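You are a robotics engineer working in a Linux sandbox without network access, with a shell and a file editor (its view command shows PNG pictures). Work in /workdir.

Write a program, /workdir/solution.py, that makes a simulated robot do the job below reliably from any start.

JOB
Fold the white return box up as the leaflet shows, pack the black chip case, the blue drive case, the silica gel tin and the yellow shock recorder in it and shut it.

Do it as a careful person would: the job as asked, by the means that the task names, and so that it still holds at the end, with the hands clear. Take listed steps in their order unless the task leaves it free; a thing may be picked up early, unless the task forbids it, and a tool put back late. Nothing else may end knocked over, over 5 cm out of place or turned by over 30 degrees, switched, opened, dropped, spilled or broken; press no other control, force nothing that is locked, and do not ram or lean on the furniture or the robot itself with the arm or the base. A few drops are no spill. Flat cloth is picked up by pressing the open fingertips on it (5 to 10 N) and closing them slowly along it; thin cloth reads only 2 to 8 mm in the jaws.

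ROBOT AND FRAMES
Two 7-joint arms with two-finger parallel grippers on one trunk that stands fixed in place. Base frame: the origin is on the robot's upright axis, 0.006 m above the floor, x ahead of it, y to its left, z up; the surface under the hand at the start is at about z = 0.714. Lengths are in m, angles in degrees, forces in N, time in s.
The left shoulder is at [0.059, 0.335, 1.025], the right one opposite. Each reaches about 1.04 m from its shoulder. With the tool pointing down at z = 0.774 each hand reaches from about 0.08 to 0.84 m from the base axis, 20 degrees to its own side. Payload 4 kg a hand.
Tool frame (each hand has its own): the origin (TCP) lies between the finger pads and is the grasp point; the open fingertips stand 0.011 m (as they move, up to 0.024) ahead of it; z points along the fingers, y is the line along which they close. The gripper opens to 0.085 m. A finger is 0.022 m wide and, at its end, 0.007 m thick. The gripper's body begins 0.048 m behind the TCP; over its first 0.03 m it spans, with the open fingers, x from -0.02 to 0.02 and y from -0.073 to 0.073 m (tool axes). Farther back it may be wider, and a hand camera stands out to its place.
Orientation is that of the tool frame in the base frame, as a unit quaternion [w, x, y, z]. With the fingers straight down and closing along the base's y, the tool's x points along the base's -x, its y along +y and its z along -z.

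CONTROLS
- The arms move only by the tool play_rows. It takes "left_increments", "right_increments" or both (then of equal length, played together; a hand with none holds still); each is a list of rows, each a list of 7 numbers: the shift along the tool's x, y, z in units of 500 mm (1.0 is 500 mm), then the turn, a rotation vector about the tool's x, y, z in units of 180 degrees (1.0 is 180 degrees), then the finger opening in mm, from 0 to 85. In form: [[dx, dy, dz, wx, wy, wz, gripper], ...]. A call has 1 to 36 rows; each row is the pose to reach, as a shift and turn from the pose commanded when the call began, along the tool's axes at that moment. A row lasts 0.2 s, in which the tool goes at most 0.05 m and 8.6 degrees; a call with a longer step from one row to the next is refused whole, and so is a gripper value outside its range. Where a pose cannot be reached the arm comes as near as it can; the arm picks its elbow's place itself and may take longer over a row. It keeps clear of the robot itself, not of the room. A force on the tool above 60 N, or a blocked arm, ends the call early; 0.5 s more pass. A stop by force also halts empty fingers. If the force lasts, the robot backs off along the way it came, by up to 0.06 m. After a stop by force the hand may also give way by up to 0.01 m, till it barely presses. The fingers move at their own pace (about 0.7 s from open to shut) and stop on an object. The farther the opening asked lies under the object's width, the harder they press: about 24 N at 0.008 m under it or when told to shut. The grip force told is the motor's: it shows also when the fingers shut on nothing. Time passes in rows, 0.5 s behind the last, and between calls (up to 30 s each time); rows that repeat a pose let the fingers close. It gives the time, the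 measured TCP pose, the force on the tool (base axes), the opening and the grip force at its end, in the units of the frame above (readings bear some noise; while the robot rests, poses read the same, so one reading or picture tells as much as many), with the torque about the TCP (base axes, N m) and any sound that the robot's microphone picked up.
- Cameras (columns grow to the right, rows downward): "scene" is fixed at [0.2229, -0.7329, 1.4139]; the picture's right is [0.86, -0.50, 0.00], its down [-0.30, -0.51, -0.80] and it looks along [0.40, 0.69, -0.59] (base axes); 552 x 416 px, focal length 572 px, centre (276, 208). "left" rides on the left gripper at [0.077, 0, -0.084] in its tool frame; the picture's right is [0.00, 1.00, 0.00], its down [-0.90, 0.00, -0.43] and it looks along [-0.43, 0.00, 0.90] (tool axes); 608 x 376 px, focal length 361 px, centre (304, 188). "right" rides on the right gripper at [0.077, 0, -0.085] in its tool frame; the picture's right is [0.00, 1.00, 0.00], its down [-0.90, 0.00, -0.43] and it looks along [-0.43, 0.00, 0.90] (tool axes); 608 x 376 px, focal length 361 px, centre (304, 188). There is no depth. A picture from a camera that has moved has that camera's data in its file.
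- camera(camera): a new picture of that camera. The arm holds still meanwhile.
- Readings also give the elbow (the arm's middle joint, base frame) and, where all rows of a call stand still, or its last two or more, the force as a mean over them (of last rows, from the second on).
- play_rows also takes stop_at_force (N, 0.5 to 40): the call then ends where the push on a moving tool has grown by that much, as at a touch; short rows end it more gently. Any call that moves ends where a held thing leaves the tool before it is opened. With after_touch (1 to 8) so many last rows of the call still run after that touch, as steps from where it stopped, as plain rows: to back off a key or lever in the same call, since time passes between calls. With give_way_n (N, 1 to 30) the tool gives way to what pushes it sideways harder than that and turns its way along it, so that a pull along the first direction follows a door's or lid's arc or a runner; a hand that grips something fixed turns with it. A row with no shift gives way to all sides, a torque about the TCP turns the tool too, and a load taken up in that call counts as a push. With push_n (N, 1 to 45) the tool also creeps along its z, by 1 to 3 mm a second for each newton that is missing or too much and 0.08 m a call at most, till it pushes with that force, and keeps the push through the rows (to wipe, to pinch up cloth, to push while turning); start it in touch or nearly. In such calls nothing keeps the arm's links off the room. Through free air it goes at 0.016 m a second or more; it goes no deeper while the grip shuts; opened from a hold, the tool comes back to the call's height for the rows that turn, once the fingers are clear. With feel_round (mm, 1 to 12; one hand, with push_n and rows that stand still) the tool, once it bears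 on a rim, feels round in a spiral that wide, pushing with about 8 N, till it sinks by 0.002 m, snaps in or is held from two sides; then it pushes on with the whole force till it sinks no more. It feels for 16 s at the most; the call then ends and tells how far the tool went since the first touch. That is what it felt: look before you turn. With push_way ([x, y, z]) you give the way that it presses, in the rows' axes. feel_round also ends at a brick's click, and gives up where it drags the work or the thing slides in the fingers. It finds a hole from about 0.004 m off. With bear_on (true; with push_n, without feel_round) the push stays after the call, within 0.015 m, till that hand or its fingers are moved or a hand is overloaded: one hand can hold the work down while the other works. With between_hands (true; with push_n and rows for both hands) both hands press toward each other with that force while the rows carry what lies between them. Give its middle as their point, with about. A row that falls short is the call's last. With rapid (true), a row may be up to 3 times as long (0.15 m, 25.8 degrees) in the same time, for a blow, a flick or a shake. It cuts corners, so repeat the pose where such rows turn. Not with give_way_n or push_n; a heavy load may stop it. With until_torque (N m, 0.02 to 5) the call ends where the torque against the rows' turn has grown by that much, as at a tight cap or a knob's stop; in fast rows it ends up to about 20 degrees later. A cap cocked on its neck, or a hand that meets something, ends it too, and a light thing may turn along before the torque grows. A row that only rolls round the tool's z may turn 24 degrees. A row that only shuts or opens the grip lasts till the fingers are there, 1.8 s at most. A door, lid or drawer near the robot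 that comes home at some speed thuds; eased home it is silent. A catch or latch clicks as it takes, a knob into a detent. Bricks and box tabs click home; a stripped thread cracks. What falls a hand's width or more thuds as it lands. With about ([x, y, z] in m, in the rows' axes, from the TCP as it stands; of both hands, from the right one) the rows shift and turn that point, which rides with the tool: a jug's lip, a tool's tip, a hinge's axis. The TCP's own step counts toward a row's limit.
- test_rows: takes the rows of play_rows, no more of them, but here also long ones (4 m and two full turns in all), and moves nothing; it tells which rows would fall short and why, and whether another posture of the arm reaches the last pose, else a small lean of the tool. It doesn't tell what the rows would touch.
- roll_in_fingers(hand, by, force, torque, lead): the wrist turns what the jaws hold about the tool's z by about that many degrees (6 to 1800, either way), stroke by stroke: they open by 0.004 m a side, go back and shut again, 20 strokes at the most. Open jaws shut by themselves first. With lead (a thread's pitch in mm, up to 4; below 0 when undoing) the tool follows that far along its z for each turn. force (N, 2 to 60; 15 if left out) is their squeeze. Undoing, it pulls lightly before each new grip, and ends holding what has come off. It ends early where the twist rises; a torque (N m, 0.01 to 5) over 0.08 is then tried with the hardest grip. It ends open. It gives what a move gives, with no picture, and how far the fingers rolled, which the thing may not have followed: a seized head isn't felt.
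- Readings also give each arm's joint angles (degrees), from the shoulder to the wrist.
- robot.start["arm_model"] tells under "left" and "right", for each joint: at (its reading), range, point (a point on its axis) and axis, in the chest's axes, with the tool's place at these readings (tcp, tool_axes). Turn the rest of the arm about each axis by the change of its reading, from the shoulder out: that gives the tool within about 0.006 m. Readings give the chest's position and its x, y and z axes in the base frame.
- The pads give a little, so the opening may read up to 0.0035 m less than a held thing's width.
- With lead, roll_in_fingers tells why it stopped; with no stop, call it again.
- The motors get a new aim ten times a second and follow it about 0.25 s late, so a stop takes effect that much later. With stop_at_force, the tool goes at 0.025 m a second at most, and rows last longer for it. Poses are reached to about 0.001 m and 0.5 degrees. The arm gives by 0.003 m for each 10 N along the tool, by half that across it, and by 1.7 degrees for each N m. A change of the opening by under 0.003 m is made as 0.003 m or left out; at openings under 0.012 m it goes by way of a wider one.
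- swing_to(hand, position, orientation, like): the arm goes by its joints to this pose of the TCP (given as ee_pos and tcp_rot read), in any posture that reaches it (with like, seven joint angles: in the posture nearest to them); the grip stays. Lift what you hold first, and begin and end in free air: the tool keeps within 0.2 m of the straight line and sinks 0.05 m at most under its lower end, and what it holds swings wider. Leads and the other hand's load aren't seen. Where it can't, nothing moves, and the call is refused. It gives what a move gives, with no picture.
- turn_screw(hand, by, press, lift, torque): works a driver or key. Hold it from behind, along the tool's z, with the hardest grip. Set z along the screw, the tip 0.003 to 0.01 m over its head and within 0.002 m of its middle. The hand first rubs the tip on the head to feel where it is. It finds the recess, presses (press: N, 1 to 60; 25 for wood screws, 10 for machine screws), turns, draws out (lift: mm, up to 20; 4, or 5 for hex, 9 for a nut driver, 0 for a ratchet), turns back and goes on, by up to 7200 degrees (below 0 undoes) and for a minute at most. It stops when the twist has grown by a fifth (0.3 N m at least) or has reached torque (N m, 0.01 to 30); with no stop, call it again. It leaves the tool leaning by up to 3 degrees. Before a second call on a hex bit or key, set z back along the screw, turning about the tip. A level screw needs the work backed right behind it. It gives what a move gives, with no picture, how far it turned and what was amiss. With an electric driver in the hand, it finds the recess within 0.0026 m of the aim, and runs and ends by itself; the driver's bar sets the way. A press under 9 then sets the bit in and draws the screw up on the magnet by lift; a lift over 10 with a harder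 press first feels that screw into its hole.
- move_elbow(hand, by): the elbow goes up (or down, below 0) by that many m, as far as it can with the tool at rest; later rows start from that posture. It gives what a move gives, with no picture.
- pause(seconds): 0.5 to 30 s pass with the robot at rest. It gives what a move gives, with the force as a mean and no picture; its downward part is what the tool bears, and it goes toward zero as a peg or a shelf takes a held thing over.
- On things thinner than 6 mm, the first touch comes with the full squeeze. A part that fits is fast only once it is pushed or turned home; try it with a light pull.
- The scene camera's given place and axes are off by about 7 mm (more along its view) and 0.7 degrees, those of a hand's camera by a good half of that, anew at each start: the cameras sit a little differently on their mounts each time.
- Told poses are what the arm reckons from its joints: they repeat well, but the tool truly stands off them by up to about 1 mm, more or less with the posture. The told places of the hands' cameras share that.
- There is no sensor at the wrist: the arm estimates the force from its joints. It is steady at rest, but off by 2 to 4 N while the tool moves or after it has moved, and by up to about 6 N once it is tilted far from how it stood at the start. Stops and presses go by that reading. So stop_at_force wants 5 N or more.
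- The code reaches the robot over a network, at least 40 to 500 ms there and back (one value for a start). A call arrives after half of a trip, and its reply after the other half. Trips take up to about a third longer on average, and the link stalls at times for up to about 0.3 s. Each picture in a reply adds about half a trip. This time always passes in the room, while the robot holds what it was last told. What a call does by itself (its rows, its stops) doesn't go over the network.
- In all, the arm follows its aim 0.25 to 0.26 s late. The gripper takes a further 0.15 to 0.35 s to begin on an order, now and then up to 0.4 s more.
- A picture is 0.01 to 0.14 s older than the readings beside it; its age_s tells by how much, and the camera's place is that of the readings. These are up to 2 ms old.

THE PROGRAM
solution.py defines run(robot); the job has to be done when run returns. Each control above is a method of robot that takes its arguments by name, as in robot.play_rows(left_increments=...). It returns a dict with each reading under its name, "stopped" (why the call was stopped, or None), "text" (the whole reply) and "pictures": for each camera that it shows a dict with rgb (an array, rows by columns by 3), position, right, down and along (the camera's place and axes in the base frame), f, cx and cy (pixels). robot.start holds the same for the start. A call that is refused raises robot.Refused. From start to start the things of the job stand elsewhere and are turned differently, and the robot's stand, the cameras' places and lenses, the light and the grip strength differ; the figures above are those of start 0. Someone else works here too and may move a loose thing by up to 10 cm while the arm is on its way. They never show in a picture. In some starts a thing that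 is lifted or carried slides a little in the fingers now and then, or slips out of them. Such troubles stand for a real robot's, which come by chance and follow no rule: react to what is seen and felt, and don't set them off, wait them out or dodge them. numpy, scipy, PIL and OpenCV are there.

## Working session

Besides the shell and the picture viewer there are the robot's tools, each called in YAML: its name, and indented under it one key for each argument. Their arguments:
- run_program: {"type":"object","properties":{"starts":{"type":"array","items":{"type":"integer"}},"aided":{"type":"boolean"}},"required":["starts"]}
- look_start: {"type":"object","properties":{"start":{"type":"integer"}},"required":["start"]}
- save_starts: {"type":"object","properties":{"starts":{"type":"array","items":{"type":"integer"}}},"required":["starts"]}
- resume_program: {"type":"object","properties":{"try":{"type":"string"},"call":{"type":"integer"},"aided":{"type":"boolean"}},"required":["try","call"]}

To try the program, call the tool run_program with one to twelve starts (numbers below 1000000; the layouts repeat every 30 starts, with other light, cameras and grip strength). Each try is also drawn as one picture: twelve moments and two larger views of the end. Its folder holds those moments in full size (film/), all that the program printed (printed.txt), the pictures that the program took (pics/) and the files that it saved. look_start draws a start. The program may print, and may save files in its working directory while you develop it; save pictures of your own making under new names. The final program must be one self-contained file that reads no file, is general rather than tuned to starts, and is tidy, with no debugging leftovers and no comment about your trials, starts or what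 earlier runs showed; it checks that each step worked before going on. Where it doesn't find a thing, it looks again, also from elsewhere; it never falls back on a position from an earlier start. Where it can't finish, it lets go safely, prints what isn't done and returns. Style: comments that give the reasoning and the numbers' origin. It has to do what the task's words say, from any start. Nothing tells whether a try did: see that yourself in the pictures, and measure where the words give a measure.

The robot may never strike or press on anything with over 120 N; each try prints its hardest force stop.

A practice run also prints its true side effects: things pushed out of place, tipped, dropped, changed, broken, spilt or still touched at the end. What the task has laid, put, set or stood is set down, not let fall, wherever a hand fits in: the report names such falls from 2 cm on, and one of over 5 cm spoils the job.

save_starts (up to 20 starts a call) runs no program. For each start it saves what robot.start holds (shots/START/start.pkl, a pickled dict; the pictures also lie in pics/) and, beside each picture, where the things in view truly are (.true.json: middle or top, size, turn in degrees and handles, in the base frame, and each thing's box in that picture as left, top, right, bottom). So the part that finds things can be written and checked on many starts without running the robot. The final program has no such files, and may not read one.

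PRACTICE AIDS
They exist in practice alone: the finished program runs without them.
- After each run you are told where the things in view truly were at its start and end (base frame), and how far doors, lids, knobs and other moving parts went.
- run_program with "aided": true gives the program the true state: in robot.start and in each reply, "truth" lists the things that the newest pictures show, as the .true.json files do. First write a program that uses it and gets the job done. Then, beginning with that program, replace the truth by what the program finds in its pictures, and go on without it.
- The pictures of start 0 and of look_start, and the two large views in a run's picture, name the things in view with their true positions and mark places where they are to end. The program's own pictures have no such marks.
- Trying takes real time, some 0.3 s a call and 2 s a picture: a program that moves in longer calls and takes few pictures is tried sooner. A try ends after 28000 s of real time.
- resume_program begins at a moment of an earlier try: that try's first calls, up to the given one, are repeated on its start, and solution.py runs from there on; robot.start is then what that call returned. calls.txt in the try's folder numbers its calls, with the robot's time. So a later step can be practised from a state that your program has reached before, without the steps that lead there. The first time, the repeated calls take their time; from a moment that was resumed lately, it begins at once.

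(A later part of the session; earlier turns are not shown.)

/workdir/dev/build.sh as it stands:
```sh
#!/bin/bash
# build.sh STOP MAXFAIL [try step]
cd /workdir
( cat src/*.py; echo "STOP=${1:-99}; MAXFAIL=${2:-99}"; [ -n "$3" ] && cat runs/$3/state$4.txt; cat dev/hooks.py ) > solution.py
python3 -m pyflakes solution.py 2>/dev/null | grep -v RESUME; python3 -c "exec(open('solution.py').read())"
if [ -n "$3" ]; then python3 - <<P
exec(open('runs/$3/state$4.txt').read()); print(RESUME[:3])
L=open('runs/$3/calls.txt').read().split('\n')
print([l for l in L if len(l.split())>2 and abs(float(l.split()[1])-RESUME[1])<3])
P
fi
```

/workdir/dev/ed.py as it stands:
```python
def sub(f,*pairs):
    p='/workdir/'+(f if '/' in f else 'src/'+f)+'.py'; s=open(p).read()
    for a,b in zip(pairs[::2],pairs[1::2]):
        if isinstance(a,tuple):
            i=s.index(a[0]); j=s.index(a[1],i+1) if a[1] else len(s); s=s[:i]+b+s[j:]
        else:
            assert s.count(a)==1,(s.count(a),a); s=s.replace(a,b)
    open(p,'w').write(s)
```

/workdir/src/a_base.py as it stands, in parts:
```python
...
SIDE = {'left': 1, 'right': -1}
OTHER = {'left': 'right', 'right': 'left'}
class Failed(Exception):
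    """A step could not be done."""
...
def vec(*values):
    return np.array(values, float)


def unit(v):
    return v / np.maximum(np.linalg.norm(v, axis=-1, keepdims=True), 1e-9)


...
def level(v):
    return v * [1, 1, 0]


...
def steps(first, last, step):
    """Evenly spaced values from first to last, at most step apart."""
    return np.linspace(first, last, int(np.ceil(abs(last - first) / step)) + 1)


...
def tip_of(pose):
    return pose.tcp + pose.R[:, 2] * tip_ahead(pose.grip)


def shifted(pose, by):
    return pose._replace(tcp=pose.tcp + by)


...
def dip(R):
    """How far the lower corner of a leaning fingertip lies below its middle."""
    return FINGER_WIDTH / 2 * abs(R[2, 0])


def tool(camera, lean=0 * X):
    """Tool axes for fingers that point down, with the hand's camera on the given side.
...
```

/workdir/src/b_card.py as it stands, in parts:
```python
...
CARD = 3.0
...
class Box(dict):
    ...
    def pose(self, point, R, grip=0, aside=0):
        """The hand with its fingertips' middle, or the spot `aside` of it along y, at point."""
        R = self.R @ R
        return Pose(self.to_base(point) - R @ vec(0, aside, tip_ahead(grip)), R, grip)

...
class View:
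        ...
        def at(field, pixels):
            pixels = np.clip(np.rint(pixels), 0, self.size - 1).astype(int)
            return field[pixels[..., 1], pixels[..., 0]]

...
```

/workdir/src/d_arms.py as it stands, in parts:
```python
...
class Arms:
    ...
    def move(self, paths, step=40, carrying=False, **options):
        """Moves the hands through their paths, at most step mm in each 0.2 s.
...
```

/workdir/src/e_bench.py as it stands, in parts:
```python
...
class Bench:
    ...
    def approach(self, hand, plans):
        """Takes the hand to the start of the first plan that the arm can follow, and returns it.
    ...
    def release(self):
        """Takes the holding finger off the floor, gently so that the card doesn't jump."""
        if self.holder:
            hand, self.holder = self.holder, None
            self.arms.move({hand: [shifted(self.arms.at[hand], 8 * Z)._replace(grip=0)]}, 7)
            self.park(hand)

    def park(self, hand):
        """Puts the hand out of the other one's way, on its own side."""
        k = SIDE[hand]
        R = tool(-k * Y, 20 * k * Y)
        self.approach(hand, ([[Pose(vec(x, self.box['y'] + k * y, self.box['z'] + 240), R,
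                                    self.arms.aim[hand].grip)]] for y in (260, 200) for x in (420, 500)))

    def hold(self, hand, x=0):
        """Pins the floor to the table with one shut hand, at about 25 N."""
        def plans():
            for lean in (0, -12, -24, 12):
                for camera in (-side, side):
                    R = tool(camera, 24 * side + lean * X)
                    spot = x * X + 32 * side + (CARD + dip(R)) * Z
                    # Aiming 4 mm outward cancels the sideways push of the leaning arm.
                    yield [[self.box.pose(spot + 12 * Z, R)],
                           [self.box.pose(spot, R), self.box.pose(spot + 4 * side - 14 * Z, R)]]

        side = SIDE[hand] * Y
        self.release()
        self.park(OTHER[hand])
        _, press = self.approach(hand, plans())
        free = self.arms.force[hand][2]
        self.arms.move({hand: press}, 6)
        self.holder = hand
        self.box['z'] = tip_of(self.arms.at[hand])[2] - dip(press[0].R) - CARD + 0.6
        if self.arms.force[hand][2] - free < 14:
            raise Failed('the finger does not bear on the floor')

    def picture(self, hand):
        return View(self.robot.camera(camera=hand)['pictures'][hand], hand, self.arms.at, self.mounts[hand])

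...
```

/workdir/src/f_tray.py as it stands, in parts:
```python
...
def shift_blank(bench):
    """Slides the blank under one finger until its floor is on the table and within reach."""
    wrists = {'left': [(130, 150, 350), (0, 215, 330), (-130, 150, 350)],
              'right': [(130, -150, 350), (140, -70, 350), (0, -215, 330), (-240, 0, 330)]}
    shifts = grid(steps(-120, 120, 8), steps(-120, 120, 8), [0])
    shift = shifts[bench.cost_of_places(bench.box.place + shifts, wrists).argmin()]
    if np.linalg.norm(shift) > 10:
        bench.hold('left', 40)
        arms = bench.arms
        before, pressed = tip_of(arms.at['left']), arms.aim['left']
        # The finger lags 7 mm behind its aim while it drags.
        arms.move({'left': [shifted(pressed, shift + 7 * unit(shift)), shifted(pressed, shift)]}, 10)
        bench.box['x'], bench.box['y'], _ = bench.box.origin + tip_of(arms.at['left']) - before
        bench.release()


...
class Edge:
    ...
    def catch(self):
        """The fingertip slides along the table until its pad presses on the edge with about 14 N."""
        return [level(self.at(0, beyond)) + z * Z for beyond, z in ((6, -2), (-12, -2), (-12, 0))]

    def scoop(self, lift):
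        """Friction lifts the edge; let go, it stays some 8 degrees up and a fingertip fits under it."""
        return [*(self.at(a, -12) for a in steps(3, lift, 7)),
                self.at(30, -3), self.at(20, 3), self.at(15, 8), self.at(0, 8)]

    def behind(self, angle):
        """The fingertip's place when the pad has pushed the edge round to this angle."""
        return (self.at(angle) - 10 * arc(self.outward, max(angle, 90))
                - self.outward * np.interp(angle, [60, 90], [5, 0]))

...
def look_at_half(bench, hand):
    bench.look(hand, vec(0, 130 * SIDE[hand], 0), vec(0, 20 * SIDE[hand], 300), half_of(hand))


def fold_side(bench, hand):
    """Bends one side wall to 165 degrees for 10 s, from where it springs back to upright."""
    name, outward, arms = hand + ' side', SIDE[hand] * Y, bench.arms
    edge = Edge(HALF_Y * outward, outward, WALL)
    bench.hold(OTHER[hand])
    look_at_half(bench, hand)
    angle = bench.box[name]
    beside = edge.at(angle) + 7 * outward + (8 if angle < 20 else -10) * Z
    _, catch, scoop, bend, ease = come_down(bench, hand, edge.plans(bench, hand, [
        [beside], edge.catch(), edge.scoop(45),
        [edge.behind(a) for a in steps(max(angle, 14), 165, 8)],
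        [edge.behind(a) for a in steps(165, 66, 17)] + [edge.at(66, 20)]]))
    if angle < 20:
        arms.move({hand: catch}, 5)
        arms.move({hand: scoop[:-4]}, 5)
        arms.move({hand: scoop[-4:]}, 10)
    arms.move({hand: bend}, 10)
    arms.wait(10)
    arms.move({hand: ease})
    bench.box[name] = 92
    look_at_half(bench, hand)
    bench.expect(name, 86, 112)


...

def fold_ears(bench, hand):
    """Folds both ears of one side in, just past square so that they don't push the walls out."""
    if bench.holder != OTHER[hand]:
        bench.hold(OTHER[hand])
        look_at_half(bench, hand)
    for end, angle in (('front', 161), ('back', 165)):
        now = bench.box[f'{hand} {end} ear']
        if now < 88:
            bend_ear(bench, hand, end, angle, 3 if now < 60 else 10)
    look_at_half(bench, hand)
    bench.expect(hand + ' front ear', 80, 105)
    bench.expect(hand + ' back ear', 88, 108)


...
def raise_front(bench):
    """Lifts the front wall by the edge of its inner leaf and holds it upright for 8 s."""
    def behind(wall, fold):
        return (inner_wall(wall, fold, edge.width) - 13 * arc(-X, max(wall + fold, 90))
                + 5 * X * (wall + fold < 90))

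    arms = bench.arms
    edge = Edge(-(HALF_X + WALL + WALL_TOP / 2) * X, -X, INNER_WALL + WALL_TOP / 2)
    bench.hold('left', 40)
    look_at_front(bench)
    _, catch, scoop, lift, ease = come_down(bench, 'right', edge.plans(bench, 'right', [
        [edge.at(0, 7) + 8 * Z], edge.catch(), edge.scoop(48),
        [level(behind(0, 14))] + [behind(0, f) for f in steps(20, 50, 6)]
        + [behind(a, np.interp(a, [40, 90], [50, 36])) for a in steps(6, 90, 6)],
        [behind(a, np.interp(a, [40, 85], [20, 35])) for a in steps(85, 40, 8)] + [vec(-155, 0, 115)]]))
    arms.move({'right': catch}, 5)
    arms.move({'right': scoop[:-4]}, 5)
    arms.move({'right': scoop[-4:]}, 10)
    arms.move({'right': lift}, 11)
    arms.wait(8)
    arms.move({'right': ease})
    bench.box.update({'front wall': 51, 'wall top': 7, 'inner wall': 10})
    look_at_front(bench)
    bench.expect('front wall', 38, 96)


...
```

run_program:
  starts: [0,15,3,2]
  aided: true

```text
start 0: the program ran to its end; ended at 229 s after 110 calls; force stops 0; side effects: rb box is still touched; picture: runs/051_start0/film.png
truly, at the start (base frame, m): white return box middle [0.49, 0.116, 0.716], turned -70.0 degrees; black chip case middle [0.264, -0.03, 0.723], turned 170.0 degrees; white return box inside top [0.491, 0.117, 0.717], turned -70.0 degrees; blue drive case middle [0.385, -0.071, 0.723], turned -51.0 degrees; silica gel tin middle [0.48, -0.089, 0.723], turned -90.0 degrees; yellow shock recorder middle [0.584, -0.086, 0.723], turned 43.0 degrees; folded blue t-shirt middle [0.453, -0.313, 0.744], turned -89.0 degrees; folded blue t-shirt middle [0.47, -0.308, 0.724], turned -92.0 degrees; white return box left side middle [0.446, 0.236, 0.716], turned to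 0.0 degrees (shut 90.0, open 0.0); white return box back wall middle [0.595, 0.155, 0.716], turned to -0.0 degrees (shut 90.0, open 0.0); white return box left back ear middle [0.55, 0.274, 0.716], turned to 0.0 degrees (shut 90.0, open 0.0); white return box right front ear middle [0.428, -0.042, 0.716], turned to -0.0 degrees (shut 90.0, open 0.0); white return box front wall middle [0.384, 0.077, 0.716], turned to -0.0 degrees (shut 90.0, open 0.0); white return box left front ear middle [0.34, 0.196, 0.716], turned to -0.0 degrees (shut 90.0, open 0.0); white return box right side middle [0.534, -0.003, 0.716], turned to 0.0 degrees (shut 90.0, open 0.0); white return box lid middle [0.695, 0.192, 0.716], turned to 0.0 degrees (shut 90.0, open 0.0)
truly, at the end (base frame, m): white return box middle [0.503, 0.122, 0.716], turned -68.0 degrees; black chip case middle [0.264, -0.03, 0.723], turned 170.0 degrees; white return box inside top [0.505, 0.122, 0.717], turned -68.0 degrees; blue drive case middle [0.385, -0.071, 0.723], turned -51.0 degrees; silica gel tin middle [0.48, -0.089, 0.723], turned -90.0 degrees; yellow shock recorder middle [0.584, -0.086, 0.723], turned 43.0 degrees; white return box left back ear middle [0.551, 0.222, 0.744], turned to 92.9 degrees (shut 90.0, open 0.0); white return box left side middle [0.464, 0.217, 0.742], turned to 85.6 degrees (shut 90.0, open 0.0); white return box back wall middle [0.607, 0.164, 0.716], turned to 0.0 degrees (shut 90.0, open 0.0); white return box left front ear middle [0.398, 0.159, 0.744], turned to 89.8 degrees (shut 90.0, open 0.0); white return box right back ear middle [0.609, 0.082, 0.745], turned to 90.0 degrees (shut 90.0, open 0.0); white return box right side middle [0.542, 0.025, 0.741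], turned to 83.2 degrees (shut 90.0, open 0.0); white return box front wall middle [0.399, 0.079, 0.716], turned to 0.4 degrees (shut 90.0, open 0.0); white return box right front ear middle [0.454, 0.02, 0.745], turned to 89.8 degrees (shut 90.0, open 0.0); white return box wall top middle [0.372, 0.068, 0.716], turned to -0.3 degrees (shut 90.0, open 0.0); white return box lid middle [0.706, 0.204, 0.716], turned to -0.0 degrees (shut 90.0, open 0.0)
truly, parts that move: white return box left side turns from 90 (shut) to 0 (open) degrees: 0 at the start, 0 to 157.2 on the way, 85.6 at the end; white return box back wall turns from 90 (shut) to 0 (open) degrees: -0 at the start, -0 to -0 on the way, 0 at the end; white return box left back ear turns from 90 (shut) to 0 (open) degrees: 0 at the start, -66.7 to 162.2 on the way, 92.9 at the end; white return box right front ear turns from 90 (shut) to 0 (open) degrees: -0 at the start, -68.1 to 157.8 on the way, 89.8 at the end; white return box front wall turns from 90 (shut) to 0 (open) degrees: -0 at the start, -0 to 4.1 on the way, 0.4 at the end; white return box left front ear turns from 90 (shut) to 0 (open) degrees: -0 at the start, -66.7 to 157.5 on the way, 89.8 at the end; white return box right side turns from 90 (shut) to 0 (open) degrees: 0 at the start, 0 to 157.6 on the way, 83.2 at the end; white return box lid turns from 90 (shut) to 0 (open) degrees: 0 at the start, 0 to 0 on the way, -0 at the end
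Trouble: the front wall stands at 4 degrees
Not done: raising the front wall, locking the front wall

start 15: the program ran to its end; ended at 140 s after 60 calls; force stops 0; side effects: rb box is still touched; picture: runs/051_start15/film.png
truly, at the start (base frame, m): white return box middle [0.623, 0.098, 0.726], turned -24.0 degrees; black chip case middle [0.659, -0.163, 0.733], turned -38.0 degrees; white return box inside top [0.624, 0.099, 0.728], turned -24.0 degrees; blue drive case middle [0.745, -0.102, 0.733], turned -124.0 degrees; silica gel tin middle [0.789, -0.023, 0.733], turned -11.0 degrees; yellow shock recorder middle [0.835, 0.063, 0.734], turned -149.0 degrees; white return box left back ear middle [0.553, 0.252, 0.726], turned to 0.0 degrees (shut 90.0, open 0.0); white return box left side middle [0.507, 0.15, 0.726], turned to 0.0 degrees (shut 90.0, open 0.0); white return box left lid wing middle [0.608, 0.349, 0.726], turned to 0.0 degrees (shut 90.0, open 0.0); white return box back wall middle [0.669, 0.2, 0.726], turned to -0.0 degrees (shut 90.0, open 0.0); white return box left front ear middle [0.461, 0.047, 0.726], turned to -0.0 degrees (shut 90.0, open 0.0); white return box lid middle [0.713, 0.298, 0.726], turned to 0.0 degrees (shut 90.0, open 0.0); white return box inner wall middle [0.553, -0.057, 0.726], turned to -0.0 degrees (shut 90.0, open 0.0); white return box front wall middle [0.577, -0.005, 0.726], turned to -0.0 degrees (shut 90.0, open 0.0); white return box wall top middle [0.565, -0.031, 0.726], turned to -0.0 degrees (shut 90.0, open 0.0); white return box right front ear middle [0.693, -0.057, 0.726], turned to -0.0 degrees (shut 90.0, open 0.0)
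truly, at the end (base frame, m): white return box middle [0.529, -0.007, 0.726], turned -22.0 degrees; black chip case middle [0.652, -0.197, 0.733], turned 5.0 degrees; white return box inside top [0.53, -0.005, 0.728], turned -22.0 degrees; blue drive case middle [0.745, -0.102, 0.733], turned -124.0 degrees; silica gel tin middle [0.789, -0.023, 0.733], turned -11.0 degrees; yellow shock recorder middle [0.835, 0.063, 0.734], turned -149.0 degrees; white return box right side middle [0.622, -0.044, 0.752], turned to 93.7 degrees (shut 90.0, open 0.0); white return box front wall middle [0.487, -0.111, 0.726], turned to 0.0 degrees (shut 90.0, open 0.0); white return box back wall middle [0.571, 0.098, 0.726], turned to 0.0 degrees (shut 90.0, open 0.0); white return box right back ear middle [0.678, 0.047, 0.753], turned to -38.4 degrees (shut 90.0, open 0.0); white return box right front ear middle [0.599, -0.149, 0.753], turned to -38.4 degrees (shut 90.0, open 0.0); white return box wall top middle [0.476, -0.138, 0.726], turned to -0.0 degrees (shut 90.0, open 0.0); white return box left side middle [0.411, 0.041, 0.726], turned to 0.0 degrees (shut 90.0, open 0.0); white return box inner wall middle [0.466, -0.164, 0.726], turned to -0.0 degrees (shut 90.0, open 0.0); white return box left back ear middle [0.453, 0.145, 0.726], turned to 0.0 degrees (shut 90.0, open 0.0); white return box left front ear middle [0.369, -0.063, 0.726], turned to 0.0 degrees (shut 90.0, open 0.0)
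truly, parts that move: white return box left back ear turns from 90 (shut) to 0 (open) degrees: 0 at the start, 0 to 0 on the way, 0 at the end; white return box left side turns from 90 (shut) to 0 (open) degrees: 0 at the start, 0 to 0.1 on the way, 0 at the end; white return box left lid wing turns from 90 (shut) to 0 (open) degrees: 0 at the start, 0 to 0 on the way, 0 at the end; white return box back wall turns from 90 (shut) to 0 (open) degrees: -0 at the start, -0 to -0 on the way, 0 at the end; white return box left front ear turns from 90 (shut) to 0 (open) degrees: -0 at the start, -0 to -0 on the way, 0 at the end; white return box lid turns from 90 (shut) to 0 (open) degrees: 0 at the start, 0 to 0 on the way, -0 at the end; white return box inner wall turns from 90 (shut) to 0 (open) degrees: -0 at the start, -0 to -0 on the way, -0 at the end; white return box front wall turns from 90 (shut) to 0 (open) degrees: -0 at the start, -0 to -0 on the way, 0 at the end
Trouble: the left side stands at 2 degrees
Not done: folding the left side, folding the left ears, folding the right ears, raising the front wall, locking the front wall

start 3: the program ran to its end; ended at 80 s after 38 calls; force stops 0; side effects: rb box is still touched; picture: runs/051_start3/film.png
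truly, at the start (base frame, m): white return box middle [0.45, 0.243, 0.726], turned -100.0 degrees; black chip case middle [0.288, -0.021, 0.733], turned 115.0 degrees; white return box inside top [0.452, 0.243, 0.727], turned -100.0 degrees; blue drive case middle [0.377, 0.02, 0.733], turned 119.0 degrees; silica gel tin middle [0.462, 0.034, 0.733], turned -180.0 degrees; yellow shock recorder middle [0.628, 0.002, 0.733], turned -127.0 degrees; white return box left side middle [0.471, 0.369, 0.726], turned to 0.0 degrees (shut 90.0, open 0.0); white return box left back ear middle [0.581, 0.35, 0.726], turned to 0.0 degrees (shut 90.0, open 0.0); white return box back wall middle [0.561, 0.224, 0.726], turned to -0.0 degrees (shut 90.0, open 0.0); white return box left front ear middle [0.36, 0.387, 0.726], turned to -0.0 degrees (shut 90.0, open 0.0); white return box left lid wing middle [0.689, 0.321, 0.726], turned to 0.0 degrees (shut 90.0, open 0.0); white return box front wall middle [0.339, 0.262, 0.726], turned to -0.0 degrees (shut 90.0, open 0.0); folded blue t-shirt middle [0.462, -0.238, 0.753], turned -85.0 degrees; white return box lid middle [0.666, 0.207, 0.726], turned to 0.0 degrees (shut 90.0, open 0.0); white return box wall top middle [0.311, 0.267, 0.726], turned to -0.0 degrees (shut 90.0, open 0.0); folded blue t-shirt middle [0.479, -0.232, 0.733], turned -88.0 degrees
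truly, at the end (base frame, m): white return box middle [0.462, 0.236, 0.726], turned -100.0 degrees; black chip case middle [0.288, -0.021, 0.733], turned 115.0 degrees; white return box inside top [0.464, 0.236, 0.727], turned -100.0 degrees; blue drive case middle [0.377, 0.02, 0.733], turned 119.0 degrees; silica gel tin middle [0.462, 0.034, 0.733], turned -180.0 degrees; yellow shock recorder middle [0.628, 0.002, 0.733], turned -127.0 degrees; white return box left side middle [0.484, 0.361, 0.726], turned to 0.0 degrees (shut 90.0, open 0.0); white return box front wall middle [0.351, 0.256, 0.726], turned to 0.0 degrees (shut 90.0, open 0.0); white return box back wall middle [0.573, 0.217, 0.726], turned to 0.0 degrees (shut 90.0, open 0.0); white return box left front ear middle [0.373, 0.381, 0.726], turned to 0.0 degrees (shut 90.0, open 0.0); white return box left back ear middle [0.594, 0.342, 0.726], turned to 0.1 degrees (shut 90.0, open 0.0); white return box wall top middle [0.323, 0.261, 0.726], turned to -0.0 degrees (shut 90.0, open 0.0); white return box right side middle [0.44, 0.111, 0.729], turned to 7.6 degrees (shut 90.0, open 0.0); white return box inner wall middle [0.295, 0.266, 0.726], turned to -0.0 degrees (shut 90.0, open 0.0); white return box right back ear middle [0.55, 0.092, 0.729], turned to 0.1 degrees (shut 90.0, open 0.0); white return box right front ear middle [0.329, 0.131, 0.729], turned to 0.0 degrees (shut 90.0, open 0.0)
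truly, parts that move: white return box left side turns from 90 (shut) to 0 (open) degrees: 0 at the start, 0 to 0 on the way, 0 at the end; white return box left back ear turns from 90 (shut) to 0 (open) degrees: 0 at the start, 0 to 0.1 on the way, 0.1 at the end; white return box back wall turns from 90 (shut) to 0 (open) degrees: -0 at the start, -0 to -0 on the way, 0 at the end; white return box left front ear turns from 90 (shut) to 0 (open) degrees: -0 at the start, -0 to -0 on the way, 0 at the end; white return box left lid wing turns from 90 (shut) to 0 (open) degrees: 0 at the start, 0 to 0 on the way, 0 at the end; white return box front wall turns from 90 (shut) to 0 (open) degrees: -0 at the start, -0 to 0.1 on the way, 0 at the end; white return box lid turns from 90 (shut) to 0 (open) degrees: 0 at the start, 0 to 0 on the way, 0 at the end; white return box wall top turns from 90 (shut) to 0 (open) degrees: -0 at the start, -0 to -0 on the way, -0 at the end
Trouble: the right side stands at 8 degrees
Not done: folding the right side, folding the left side, folding the left ears, folding the right ears, raising the front wall, locking the front wall

start 2: the program ran to its end; ended at 66 s after 29 calls; force stops 0; side effects: rb box is still touched; picture: runs/051_start2/film.png
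truly, at the start (base frame, m): white return box middle [0.455, 0.093, 0.725], turned -108.0 degrees; black chip case middle [0.319, -0.086, 0.732], turned 50.0 degrees; white return box inside top [0.457, 0.093, 0.726], turned -108.0 degrees; blue drive case middle [0.407, -0.105, 0.732], turned 33.0 degrees; silica gel tin middle [0.521, -0.13, 0.732], turned -87.0 degrees; yellow shock recorder middle [0.585, -0.141, 0.732], turned -95.0 degrees; white return box left side middle [0.493, 0.214, 0.725], turned to 0.0 degrees (shut 90.0, open 0.0); white return box left back ear middle [0.6, 0.18, 0.725], turned to 0.0 degrees (shut 90.0, open 0.0); white return box back wall middle [0.562, 0.059, 0.725], turned to -0.0 degrees (shut 90.0, open 0.0); folded blue t-shirt middle [0.436, -0.342, 0.753], turned -99.0 degrees; white return box left front ear middle [0.386, 0.248, 0.725], turned to -0.0 degrees (shut 90.0, open 0.0); white return box front wall middle [0.348, 0.127, 0.725], turned to -0.0 degrees (shut 90.0, open 0.0); folded blue t-shirt middle [0.454, -0.34, 0.733], turned -101.0 degrees; white return box left lid wing middle [0.702, 0.137, 0.725], turned to 0.0 degrees (shut 90.0, open 0.0); white return box wall top middle [0.32, 0.136, 0.725], turned to -0.0 degrees (shut 90.0, open 0.0); white return box lid middle [0.664, 0.027, 0.725], turned to 0.0 degrees (shut 90.0, open 0.0)
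truly, at the end (base frame, m): white return box middle [0.457, 0.096, 0.725], turned -108.0 degrees; black chip case middle [0.319, -0.086, 0.732], turned 50.0 degrees; white return box inside top [0.459, 0.096, 0.726], turned -108.0 degrees; blue drive case middle [0.407, -0.105, 0.732], turned 33.0 degrees; silica gel tin middle [0.521, -0.13, 0.732], turned -87.0 degrees; yellow shock recorder middle [0.585, -0.141, 0.732], turned -95.0 degrees; white return box left side middle [0.497, 0.217, 0.725], turned to 0.0 degrees (shut 90.0, open 0.0); white return box back wall middle [0.564, 0.061, 0.725], turned to 0.0 degrees (shut 90.0, open 0.0); white return box front wall middle [0.35, 0.131, 0.725], turned to 0.0 degrees (shut 90.0, open 0.0); white return box left back ear middle [0.603, 0.182, 0.725], turned to 0.0 degrees (shut 90.0, open 0.0); white return box left front ear middle [0.39, 0.252, 0.725], turned to 0.0 degrees (shut 90.0, open 0.0); white return box wall top middle [0.323, 0.141, 0.725], turned to -0.0 degrees (shut 90.0, open 0.0); white return box right side middle [0.417, -0.024, 0.727], turned to 3.5 degrees (shut 90.0, open 0.0); white return box inner wall middle [0.296, 0.149, 0.725], turned to -0.0 degrees (shut 90.0, open 0.0); white return box right back ear middle [0.523, -0.059, 0.727], turned to 0.0 degrees (shut 90.0, open 0.0); white return box right front ear middle [0.31, 0.011, 0.727], turned to 0.0 degrees (shut 90.0, open 0.0)
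truly, parts that move: white return box left side turns from 90 (shut) to 0 (open) degrees: 0 at the start, 0 to 0 on the way, 0 at the end; white return box left back ear turns from 90 (shut) to 0 (open) degrees: 0 at the start, 0 to 0 on the way, 0 at the end; white return box back wall turns from 90 (shut) to 0 (open) degrees: -0 at the start, -0 to -0 on the way, 0 at the end; white return box left front ear turns from 90 (shut) to 0 (open) degrees: -0 at the start, -0 to -0 on the way, 0 at the end; white return box front wall turns from 90 (shut) to 0 (open) degrees: -0 at the start, -0 to -0 on the way, 0 at the end; white return box left lid wing turns from 90 (shut) to 0 (open) degrees: 0 at the start, 0 to 0 on the way, 0 at the end; white return box wall top turns from 90 (shut) to 0 (open) degrees: -0 at the start, -0 to -0 on the way, -0 at the end; white return box lid turns from 90 (shut) to 0 (open) degrees: 0 at the start, 0 to 0 on the way, 0 at the end
Trouble: the right side stands at 0 degrees
Not done: folding the right side, folding the left side, folding the left ears, folding the right ears, raising the front wall, locking the front wall
```

```bash
cd /workdir; for s in 0 15 3 2; do echo $s; grep -v "pic\|g85" runs/051_start$s/log.txt | tail -13 | cut -c1-150; done; grep -B1 -A2 "g3[2-9]" runs/051_start0/log.txt | head -12
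```

```text
0
  195s l[41 32 21] F[-1 -1 0] g0 L[0 24]c-90 
  197s l[41 32 7] F[-5 -2 25] g0 L[-0 25]c-90 
  LOOK True sup 0.91 err [-0.9 0.8 -0.2 0.2] FW 2/0 0.5s
  203s r[-182 1 13] F[1 0 -0] g30 L[-10 -0]c90 
  205s r[-171 2 4] F[-12 0 6] g33 L[-9 -0]c90 x=498 y=119 
  207s r[-158 0 34] F[-10 -1 2] g33 L[-9 0]c90 x=503 y=122 yaw=22 FW=4 WT=12 IW=12 
  209s r[-183 2 4] F[0 1 -1] g30 L[-10 -0]c90 FW=0 WT=-0 IW=-0 
  214s r[-46 1 92] F[-0 0 -0] g30 L[-10 -0]c90 
  223s 
  226s r[-138 1 118] F[0 0 -2] g30 L[-10 -0]c90 
  LOOK True sup 0.93 err [-1.1 -0.2 -0.2 0.3] FW 4/0 WT 6/-0! 0.6s
FAILED raise_front the front wall stands at 4 degrees
END 228.4
15
  99s r[-1 -30 19] F[-0 -3 0] g0 L[0 -24]c90 
  101s r[0 -31 8] F[-5 5 23] g0 L[0 -25]c90 
  LOOK True sup 0.97 err [-2.9 -0.3 0.7 -0.0] LFE 0/0 LS 2/0 LBE 2/0 0.7s
  110s l[1 145 13] F[-2 2 0] g30 L[0 10]c-180 
  113s l[-0 132 3] F[-4 11 5] g31 L[-0 9]c-180 x=527 
  115s l[-0 115 32] F[-2 1 1] g30 L[0 10]c-180 x=529 
  117s l[0 147 4] F[-3 2 -1] g30 L[0 10]c-180 
  122s l[0 47 14] F[-0 2 1] g30 L[0 10]c-180 
  133s 
  136s l[-0 115 69] F[-1 0 1] g30 L[0 10]c-180 
  LOOK True sup 0.98 err [-2.7 0.4 0.7 0.0] LFE 0/0 LS 2/0 LBE 2/0 0.9s
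FAILED fold_side left the left side stands at 2 degrees
END 139.7
3
  42s l[-0 33 20] F[1 0 1] g0 L[0 24]c-90 
  44s l[-1 34 7] F[-6 -4 32] g0 L[-0 24]c-90 
  LOOK True sup 0.97 err [-1.7 -2.7 -0.3 -0.0] RFE -2/-0 RBE -2/0 RS 4/0 1.0s
  51s r[-22 -145 16] F[-0 1 1] g30 L[0 -10]c0 
  53s r[-21 -133 3] F[-2 -10 7] g32 L[0 -9]c-0 
  56s r[-22 -115 32] F[-0 0 1] g30 L[0 -10]c0 y=236 RS=5 
  58s r[-22 -145 5] F[-0 1 2] g30 L[0 -10]c0 
  62s r[-23 -47 15] F[-1 0 0] g30 L[0 -10]c0 RS=8 
  73s 
  76s r[-21 -115 69] F[-0 -0 1] g30 L[0 -10]c0 
  LOOK True sup 0.97 err [-1.9 -2.6 -0.3 -0.5] RFE -2/0 RBE 0/0 RS 8/8 0.8s
FAILED fold_side right the right side stands at 8 degrees
END 79.7
2
  29s l[-0 34 19] F[1 1 1] g0 L[0 24]c-90 
  31s l[-0 34 5] F[-4 -2 28] g0 L[-0 24]c-90 
  LOOK True sup 0.98 err [-0.1 0.8 0.1 0.4] RBE 4/0 RS 0/0 RFE 2/-0 0.9s
  38s r[-21 -147 12] F[1 0 1] g30 L[-0 -10]c0 
  40s r[-21 -135 4] F[1 -13 8] g33 L[0 -9]c-0 
  42s r[-21 -117 32] F[1 -1 -0] g30 L[0 -10]c0 x=457 y=97 RS=4 
  44s r[-21 -148 4] F[-1 -1 1] g30 L[0 -10]c0 
  49s r[-22 -49 14] F[0 1 0] g30 L[0 -10]c0 
  60s 
  62s r[-21 -118 70] F[0 -1 -0] g30 L[0 -10]c0 
  LOOK True sup 0.98 err [0.1 1.1 0.1 -0.3] RBE 6/0! RS 0/4 RFE 2/0 0.9s
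FAILED fold_side right the right side stands at 0 degrees
END 66.1
  37s r[2 -145 13] F[1 0 -1] g30 L[-0 -10]c-0 
  40s r[3 -134 4] F[1 -9 4] g32 L[-0 -9]c-0 y=119 
  42s r[3 -124 33] F[-0 -11 2] g33 L[-0 -9]c-1 RS=34 
  43s r[3 -145 6] F[1 0 0] g30 L[-0 -10]c-0 RS=10 
  48s r[3 -51 28] F[-4 -7 20] g32 L[-0 -9]c-0 RFE=-20 RS=145 RBE=-20 
  59s RFE=-68 RS=158 RBE=-68 
  61s r[2 -115 70] F[1 1 -0] g30 L[-0 -10]c-0 RFE=-37 RS=94 RBE=-37 
--
  82s l[1 144 13] F[-0 -0 0] g30 L[-0 10]c0 
  84s l[2 132 3] F[-0 12 6] g33 L[-0 9]c0 x=492 y=116 
  86s l[2 121 32] F[1 11 2] g33 L[0 9]c1 LS=34 
  88s l[1 145 5] F[0 -0 0] g30 L[-0 10]c-0 LS=8 
```

```bash
cd /workdir && python3 - <<'E'
exec(open('/workdir/dev/ed.py').read())
sub('e_bench',('    def hold(','    def picture('),'''    def hold(self, hand, spot, brace):
        """Pins the floor to the table with one shut hand.

        It presses with 40 N, and with 8 N toward `brace`, from where the other hand will push.
        """
        def plans():
            for lean in (0, -12, -24, 12):
                for camera in (-side, side):
                    R = tool(camera, 24 * side + lean * X)
                    poses = [self.box.pose(spot + (CARD + dip(R) + z) * Z, R) for z in (12, 0, -8)]
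                    yield [poses[:1], poses[1:]]

        arms, side = self.arms, SIDE[hand] * Y
        if self.holder != OTHER[hand]:
            self.park(OTHER[hand])
        self.release()
        _, press = self.approach(hand, plans())
        free = arms.force[hand]
        arms.move({hand: press}, 6)
        self.holder = hand
        for _ in range(2):
            lacking = 40 * Z - 8 * self.box.R @ brace - (arms.force[hand] - free)
            arms.move({hand: [shifted(arms.aim[hand], -lacking * [0.6, 0.6, 0.4])]}, 4)
        if arms.force[hand][2] - free[2] < 25:
            raise Failed('the finger does not bear on the floor')
        self.box['z'] = tip_of(arms.at[hand])[2] - dip(press[0].R) - CARD + 0.6

''')
sub('f_tray',"bench.hold('left', 40)","bench.hold('left', 40 * X, bench.box.R.T @ unit(shift))",
"""        # The finger lags 7 mm behind its aim while it drags.
        arms.move({'left': [shifted(pressed, shift + 7 * unit(shift)), shifted(pressed, shift)]}, 10)""",
"""        arms.move({'left': [shifted(pressed, 8 * Z), shifted(pressed, shift + 8 * Z)]}, 10)""",
"about 14 N","about 20 N","((6, -2), (-12, -2), (-12, 0))","((6, -2), (-20, -2), (-20, 0))",
"""[*(self.at(a, -12) for a in steps(3, lift, 7)),
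                self.at(30, -3), self.at(20, 3), self.at(15, 8), self.at(0, 8)]""","""[*(self.at(a, -20) for a in steps(3, lift, 7)),
                self.at(35, -3), self.at(22, 3), self.at(15, 8), level(self.at(0, 8)) - Z, level(self.at(0, -10)) - Z]""",
"np.interp(angle, [60, 90], [5, 0])","np.interp(angle, [20, 60, 90], [12, 6, 0])",
"""    bench.hold(OTHER[hand])
    look_at_half(bench, hand)
    angle""","""    bench.hold(OTHER[hand], -32 * outward, outward)
    look_at_half(bench, hand)
    angle""",
"bench.hold(OTHER[hand])\n","bench.hold(OTHER[hand], -32 * SIDE[hand] * Y, 0 * Y)\n",
"edge.scoop(45)","edge.scoop(55)","edge.scoop(48)","edge.scoop(65)",
"        arms.move({hand: scoop[:-4]}, 5)\n        arms.move({hand: scoop[-4:]}, 10)","        arms.move({hand: scoop[:-5]}, 5)\n        arms.move({hand: scoop[-5:]}, 7)",
"    arms.move({'right': scoop[:-4]}, 5)\n    arms.move({'right': scoop[-4:]}, 10)","    arms.move({'right': scoop[:-5]}, 5)\n    arms.move({'right': scoop[-5:]}, 7)",
"    bench.hold('left', 40)\n    look_at_front","    bench.hold('left', vec(40, 10, 0), -X)\n    look_at_front",
"[level(behind(0, 14))] + [behind(0, f) for f in steps(20, 50, 6)]","[behind(0, f) for f in steps(20, 50, 6)]",
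"+ 5 * X * (wall + fold < 90))","+ X * np.interp(wall + fold, [20, 60, 90], [12, 6, 0]))",
"3 if now < 60 else 10)\n","5 if now < 60 else 15)\n    straighten_side(bench, hand)\n",
"def fold_ears(",'''def straighten_side(bench, hand):
    """Bending its ears leaves a side leaning out by some 6 degrees: pushes it back upright."""
    def plans():
        for lean in (0, -12, -24):
            for camera in (X, -X):
                poses = [bench.box.pose(vec(0, SIDE[hand] * y, 35), tool(camera, lean * X)) for y in (132, 109)]
                yield [poses[:1], poses[1:] * 3 + poses[:1]]

    bench.arms.move({hand: bench.approach(hand, plans())[1]}, 6)


def fold_ears(''')
E
```

```text
Traceback (most recent call last):
  File "<stdin>", line 30, in <module>
  File "<string>", line 7, in sub
AssertionError: (2, "bench.hold('left', 40)")
```

```bash
cd /workdir && cat > dev/ed.py <<'E'
def sub(f,*pairs):
    p='/workdir/'+(f if '/' in f else 'src/'+f)+'.py'; s=open(p).read()
    for a,b in zip(pairs[::2],pairs[1::2]):
        if isinstance(a,tuple):
            i=s.find(a[0]); j=s.find(a[1],i+1) if a[1] else len(s)
            if i<0 or j<0: print('MISSING',f,a); continue
            s=s[:i]+b+s[j:]
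        elif s.count(a)!=1: print('COUNT',f,s.count(a),repr(a[:80]))
        else: s=s.replace(a,b)
    open(p,'w').write(s)
E
python3 - <<'E'
exec(open('/workdir/dev/ed.py').read())
sub('f_tray',"bench.hold('left', 40)\n        arms","bench.hold('left', 40 * X, bench.box.R.T @ unit(shift))\n        arms",
"""        # The finger lags 7 mm behind its aim while it drags.
        arms.move({'left': [shifted(pressed, shift + 7 * unit(shift)), shifted(pressed, shift)]}, 10)""",
"""        arms.move({'left': [shifted(pressed, 8 * Z), shifted(pressed, shift + 8 * Z)]}, 10)""",
"about 14 N","about 20 N","((6, -2), (-12, -2), (-12, 0))","((6, -2), (-20, -2), (-20, 0))",
"""[*(self.at(a, -12) for a in steps(3, lift, 7)),
                self.at(30, -3), self.at(20, 3), self.at(15, 8), self.at(0, 8)]""","""[*(self.at(a, -20) for a in steps(3, lift, 7)),
                self.at(35, -3), self.at(22, 3), self.at(15, 8), level(self.at(0, 8)) - Z, level(self.at(0, -10)) - Z]""",
"np.interp(angle, [60, 90], [5, 0])","np.interp(angle, [20, 60, 90], [12, 6, 0])",
"""    bench.hold(OTHER[hand])
    look_at_half(bench, hand)
    angle""","""    bench.hold(OTHER[hand], -32 * outward, outward)
    look_at_half(bench, hand)
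    angle""",
"bench.hold(OTHER[hand])\n","bench.hold(OTHER[hand], -32 * SIDE[hand] * Y, 0 * Y)\n",
"edge.scoop(45)","edge.scoop(55)","edge.scoop(48)","edge.scoop(65)",
"        arms.move({hand: scoop[:-4]}, 5)\n        arms.move({hand: scoop[-4:]}, 10)","        arms.move({hand: scoop[:-5]}, 5)\n        arms.move({hand: scoop[-5:]}, 7)",
"    arms.move({'right': scoop[:-4]}, 5)\n    arms.move({'right': scoop[-4:]}, 10)","    arms.move({'right': scoop[:-5]}, 5)\n    arms.move({'right': scoop[-5:]}, 7)",
"    bench.hold('left', 40)\n    look_at_front","    bench.hold('left', vec(40, 10, 0), -X)\n    look_at_front",
"[level(behind(0, 14))] + [behind(0, f) for f in steps(20, 50, 6)]","[behind(0, f) for f in steps(20, 50, 6)]",
"+ 5 * X * (wall + fold < 90))","+ X * np.interp(wall + fold, [20, 60, 90], [12, 6, 0]))",
"3 if now < 60 else 10)\n","5 if now < 60 else 15)\n    straighten_side(bench, hand)\n",
"def fold_ears(",'''def straighten_side(bench, hand):
    """Bending its ears leaves a side leaning out by some 6 degrees: pushes it back upright."""
    def plans():
        for lean in (0, -12, -24):
            for camera in (X, -X):
                poses = [bench.box.pose(vec(0, SIDE[hand] * y, 35), tool(camera, lean * X)) for y in (132, 109)]
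                yield [poses[:1], poses[1:] * 3 + poses[:1]]

    bench.arms.move({hand: bench.approach(hand, plans())[1]}, 6)


def fold_ears(''')
E
dev/build.sh
```

```text
(no output)
```

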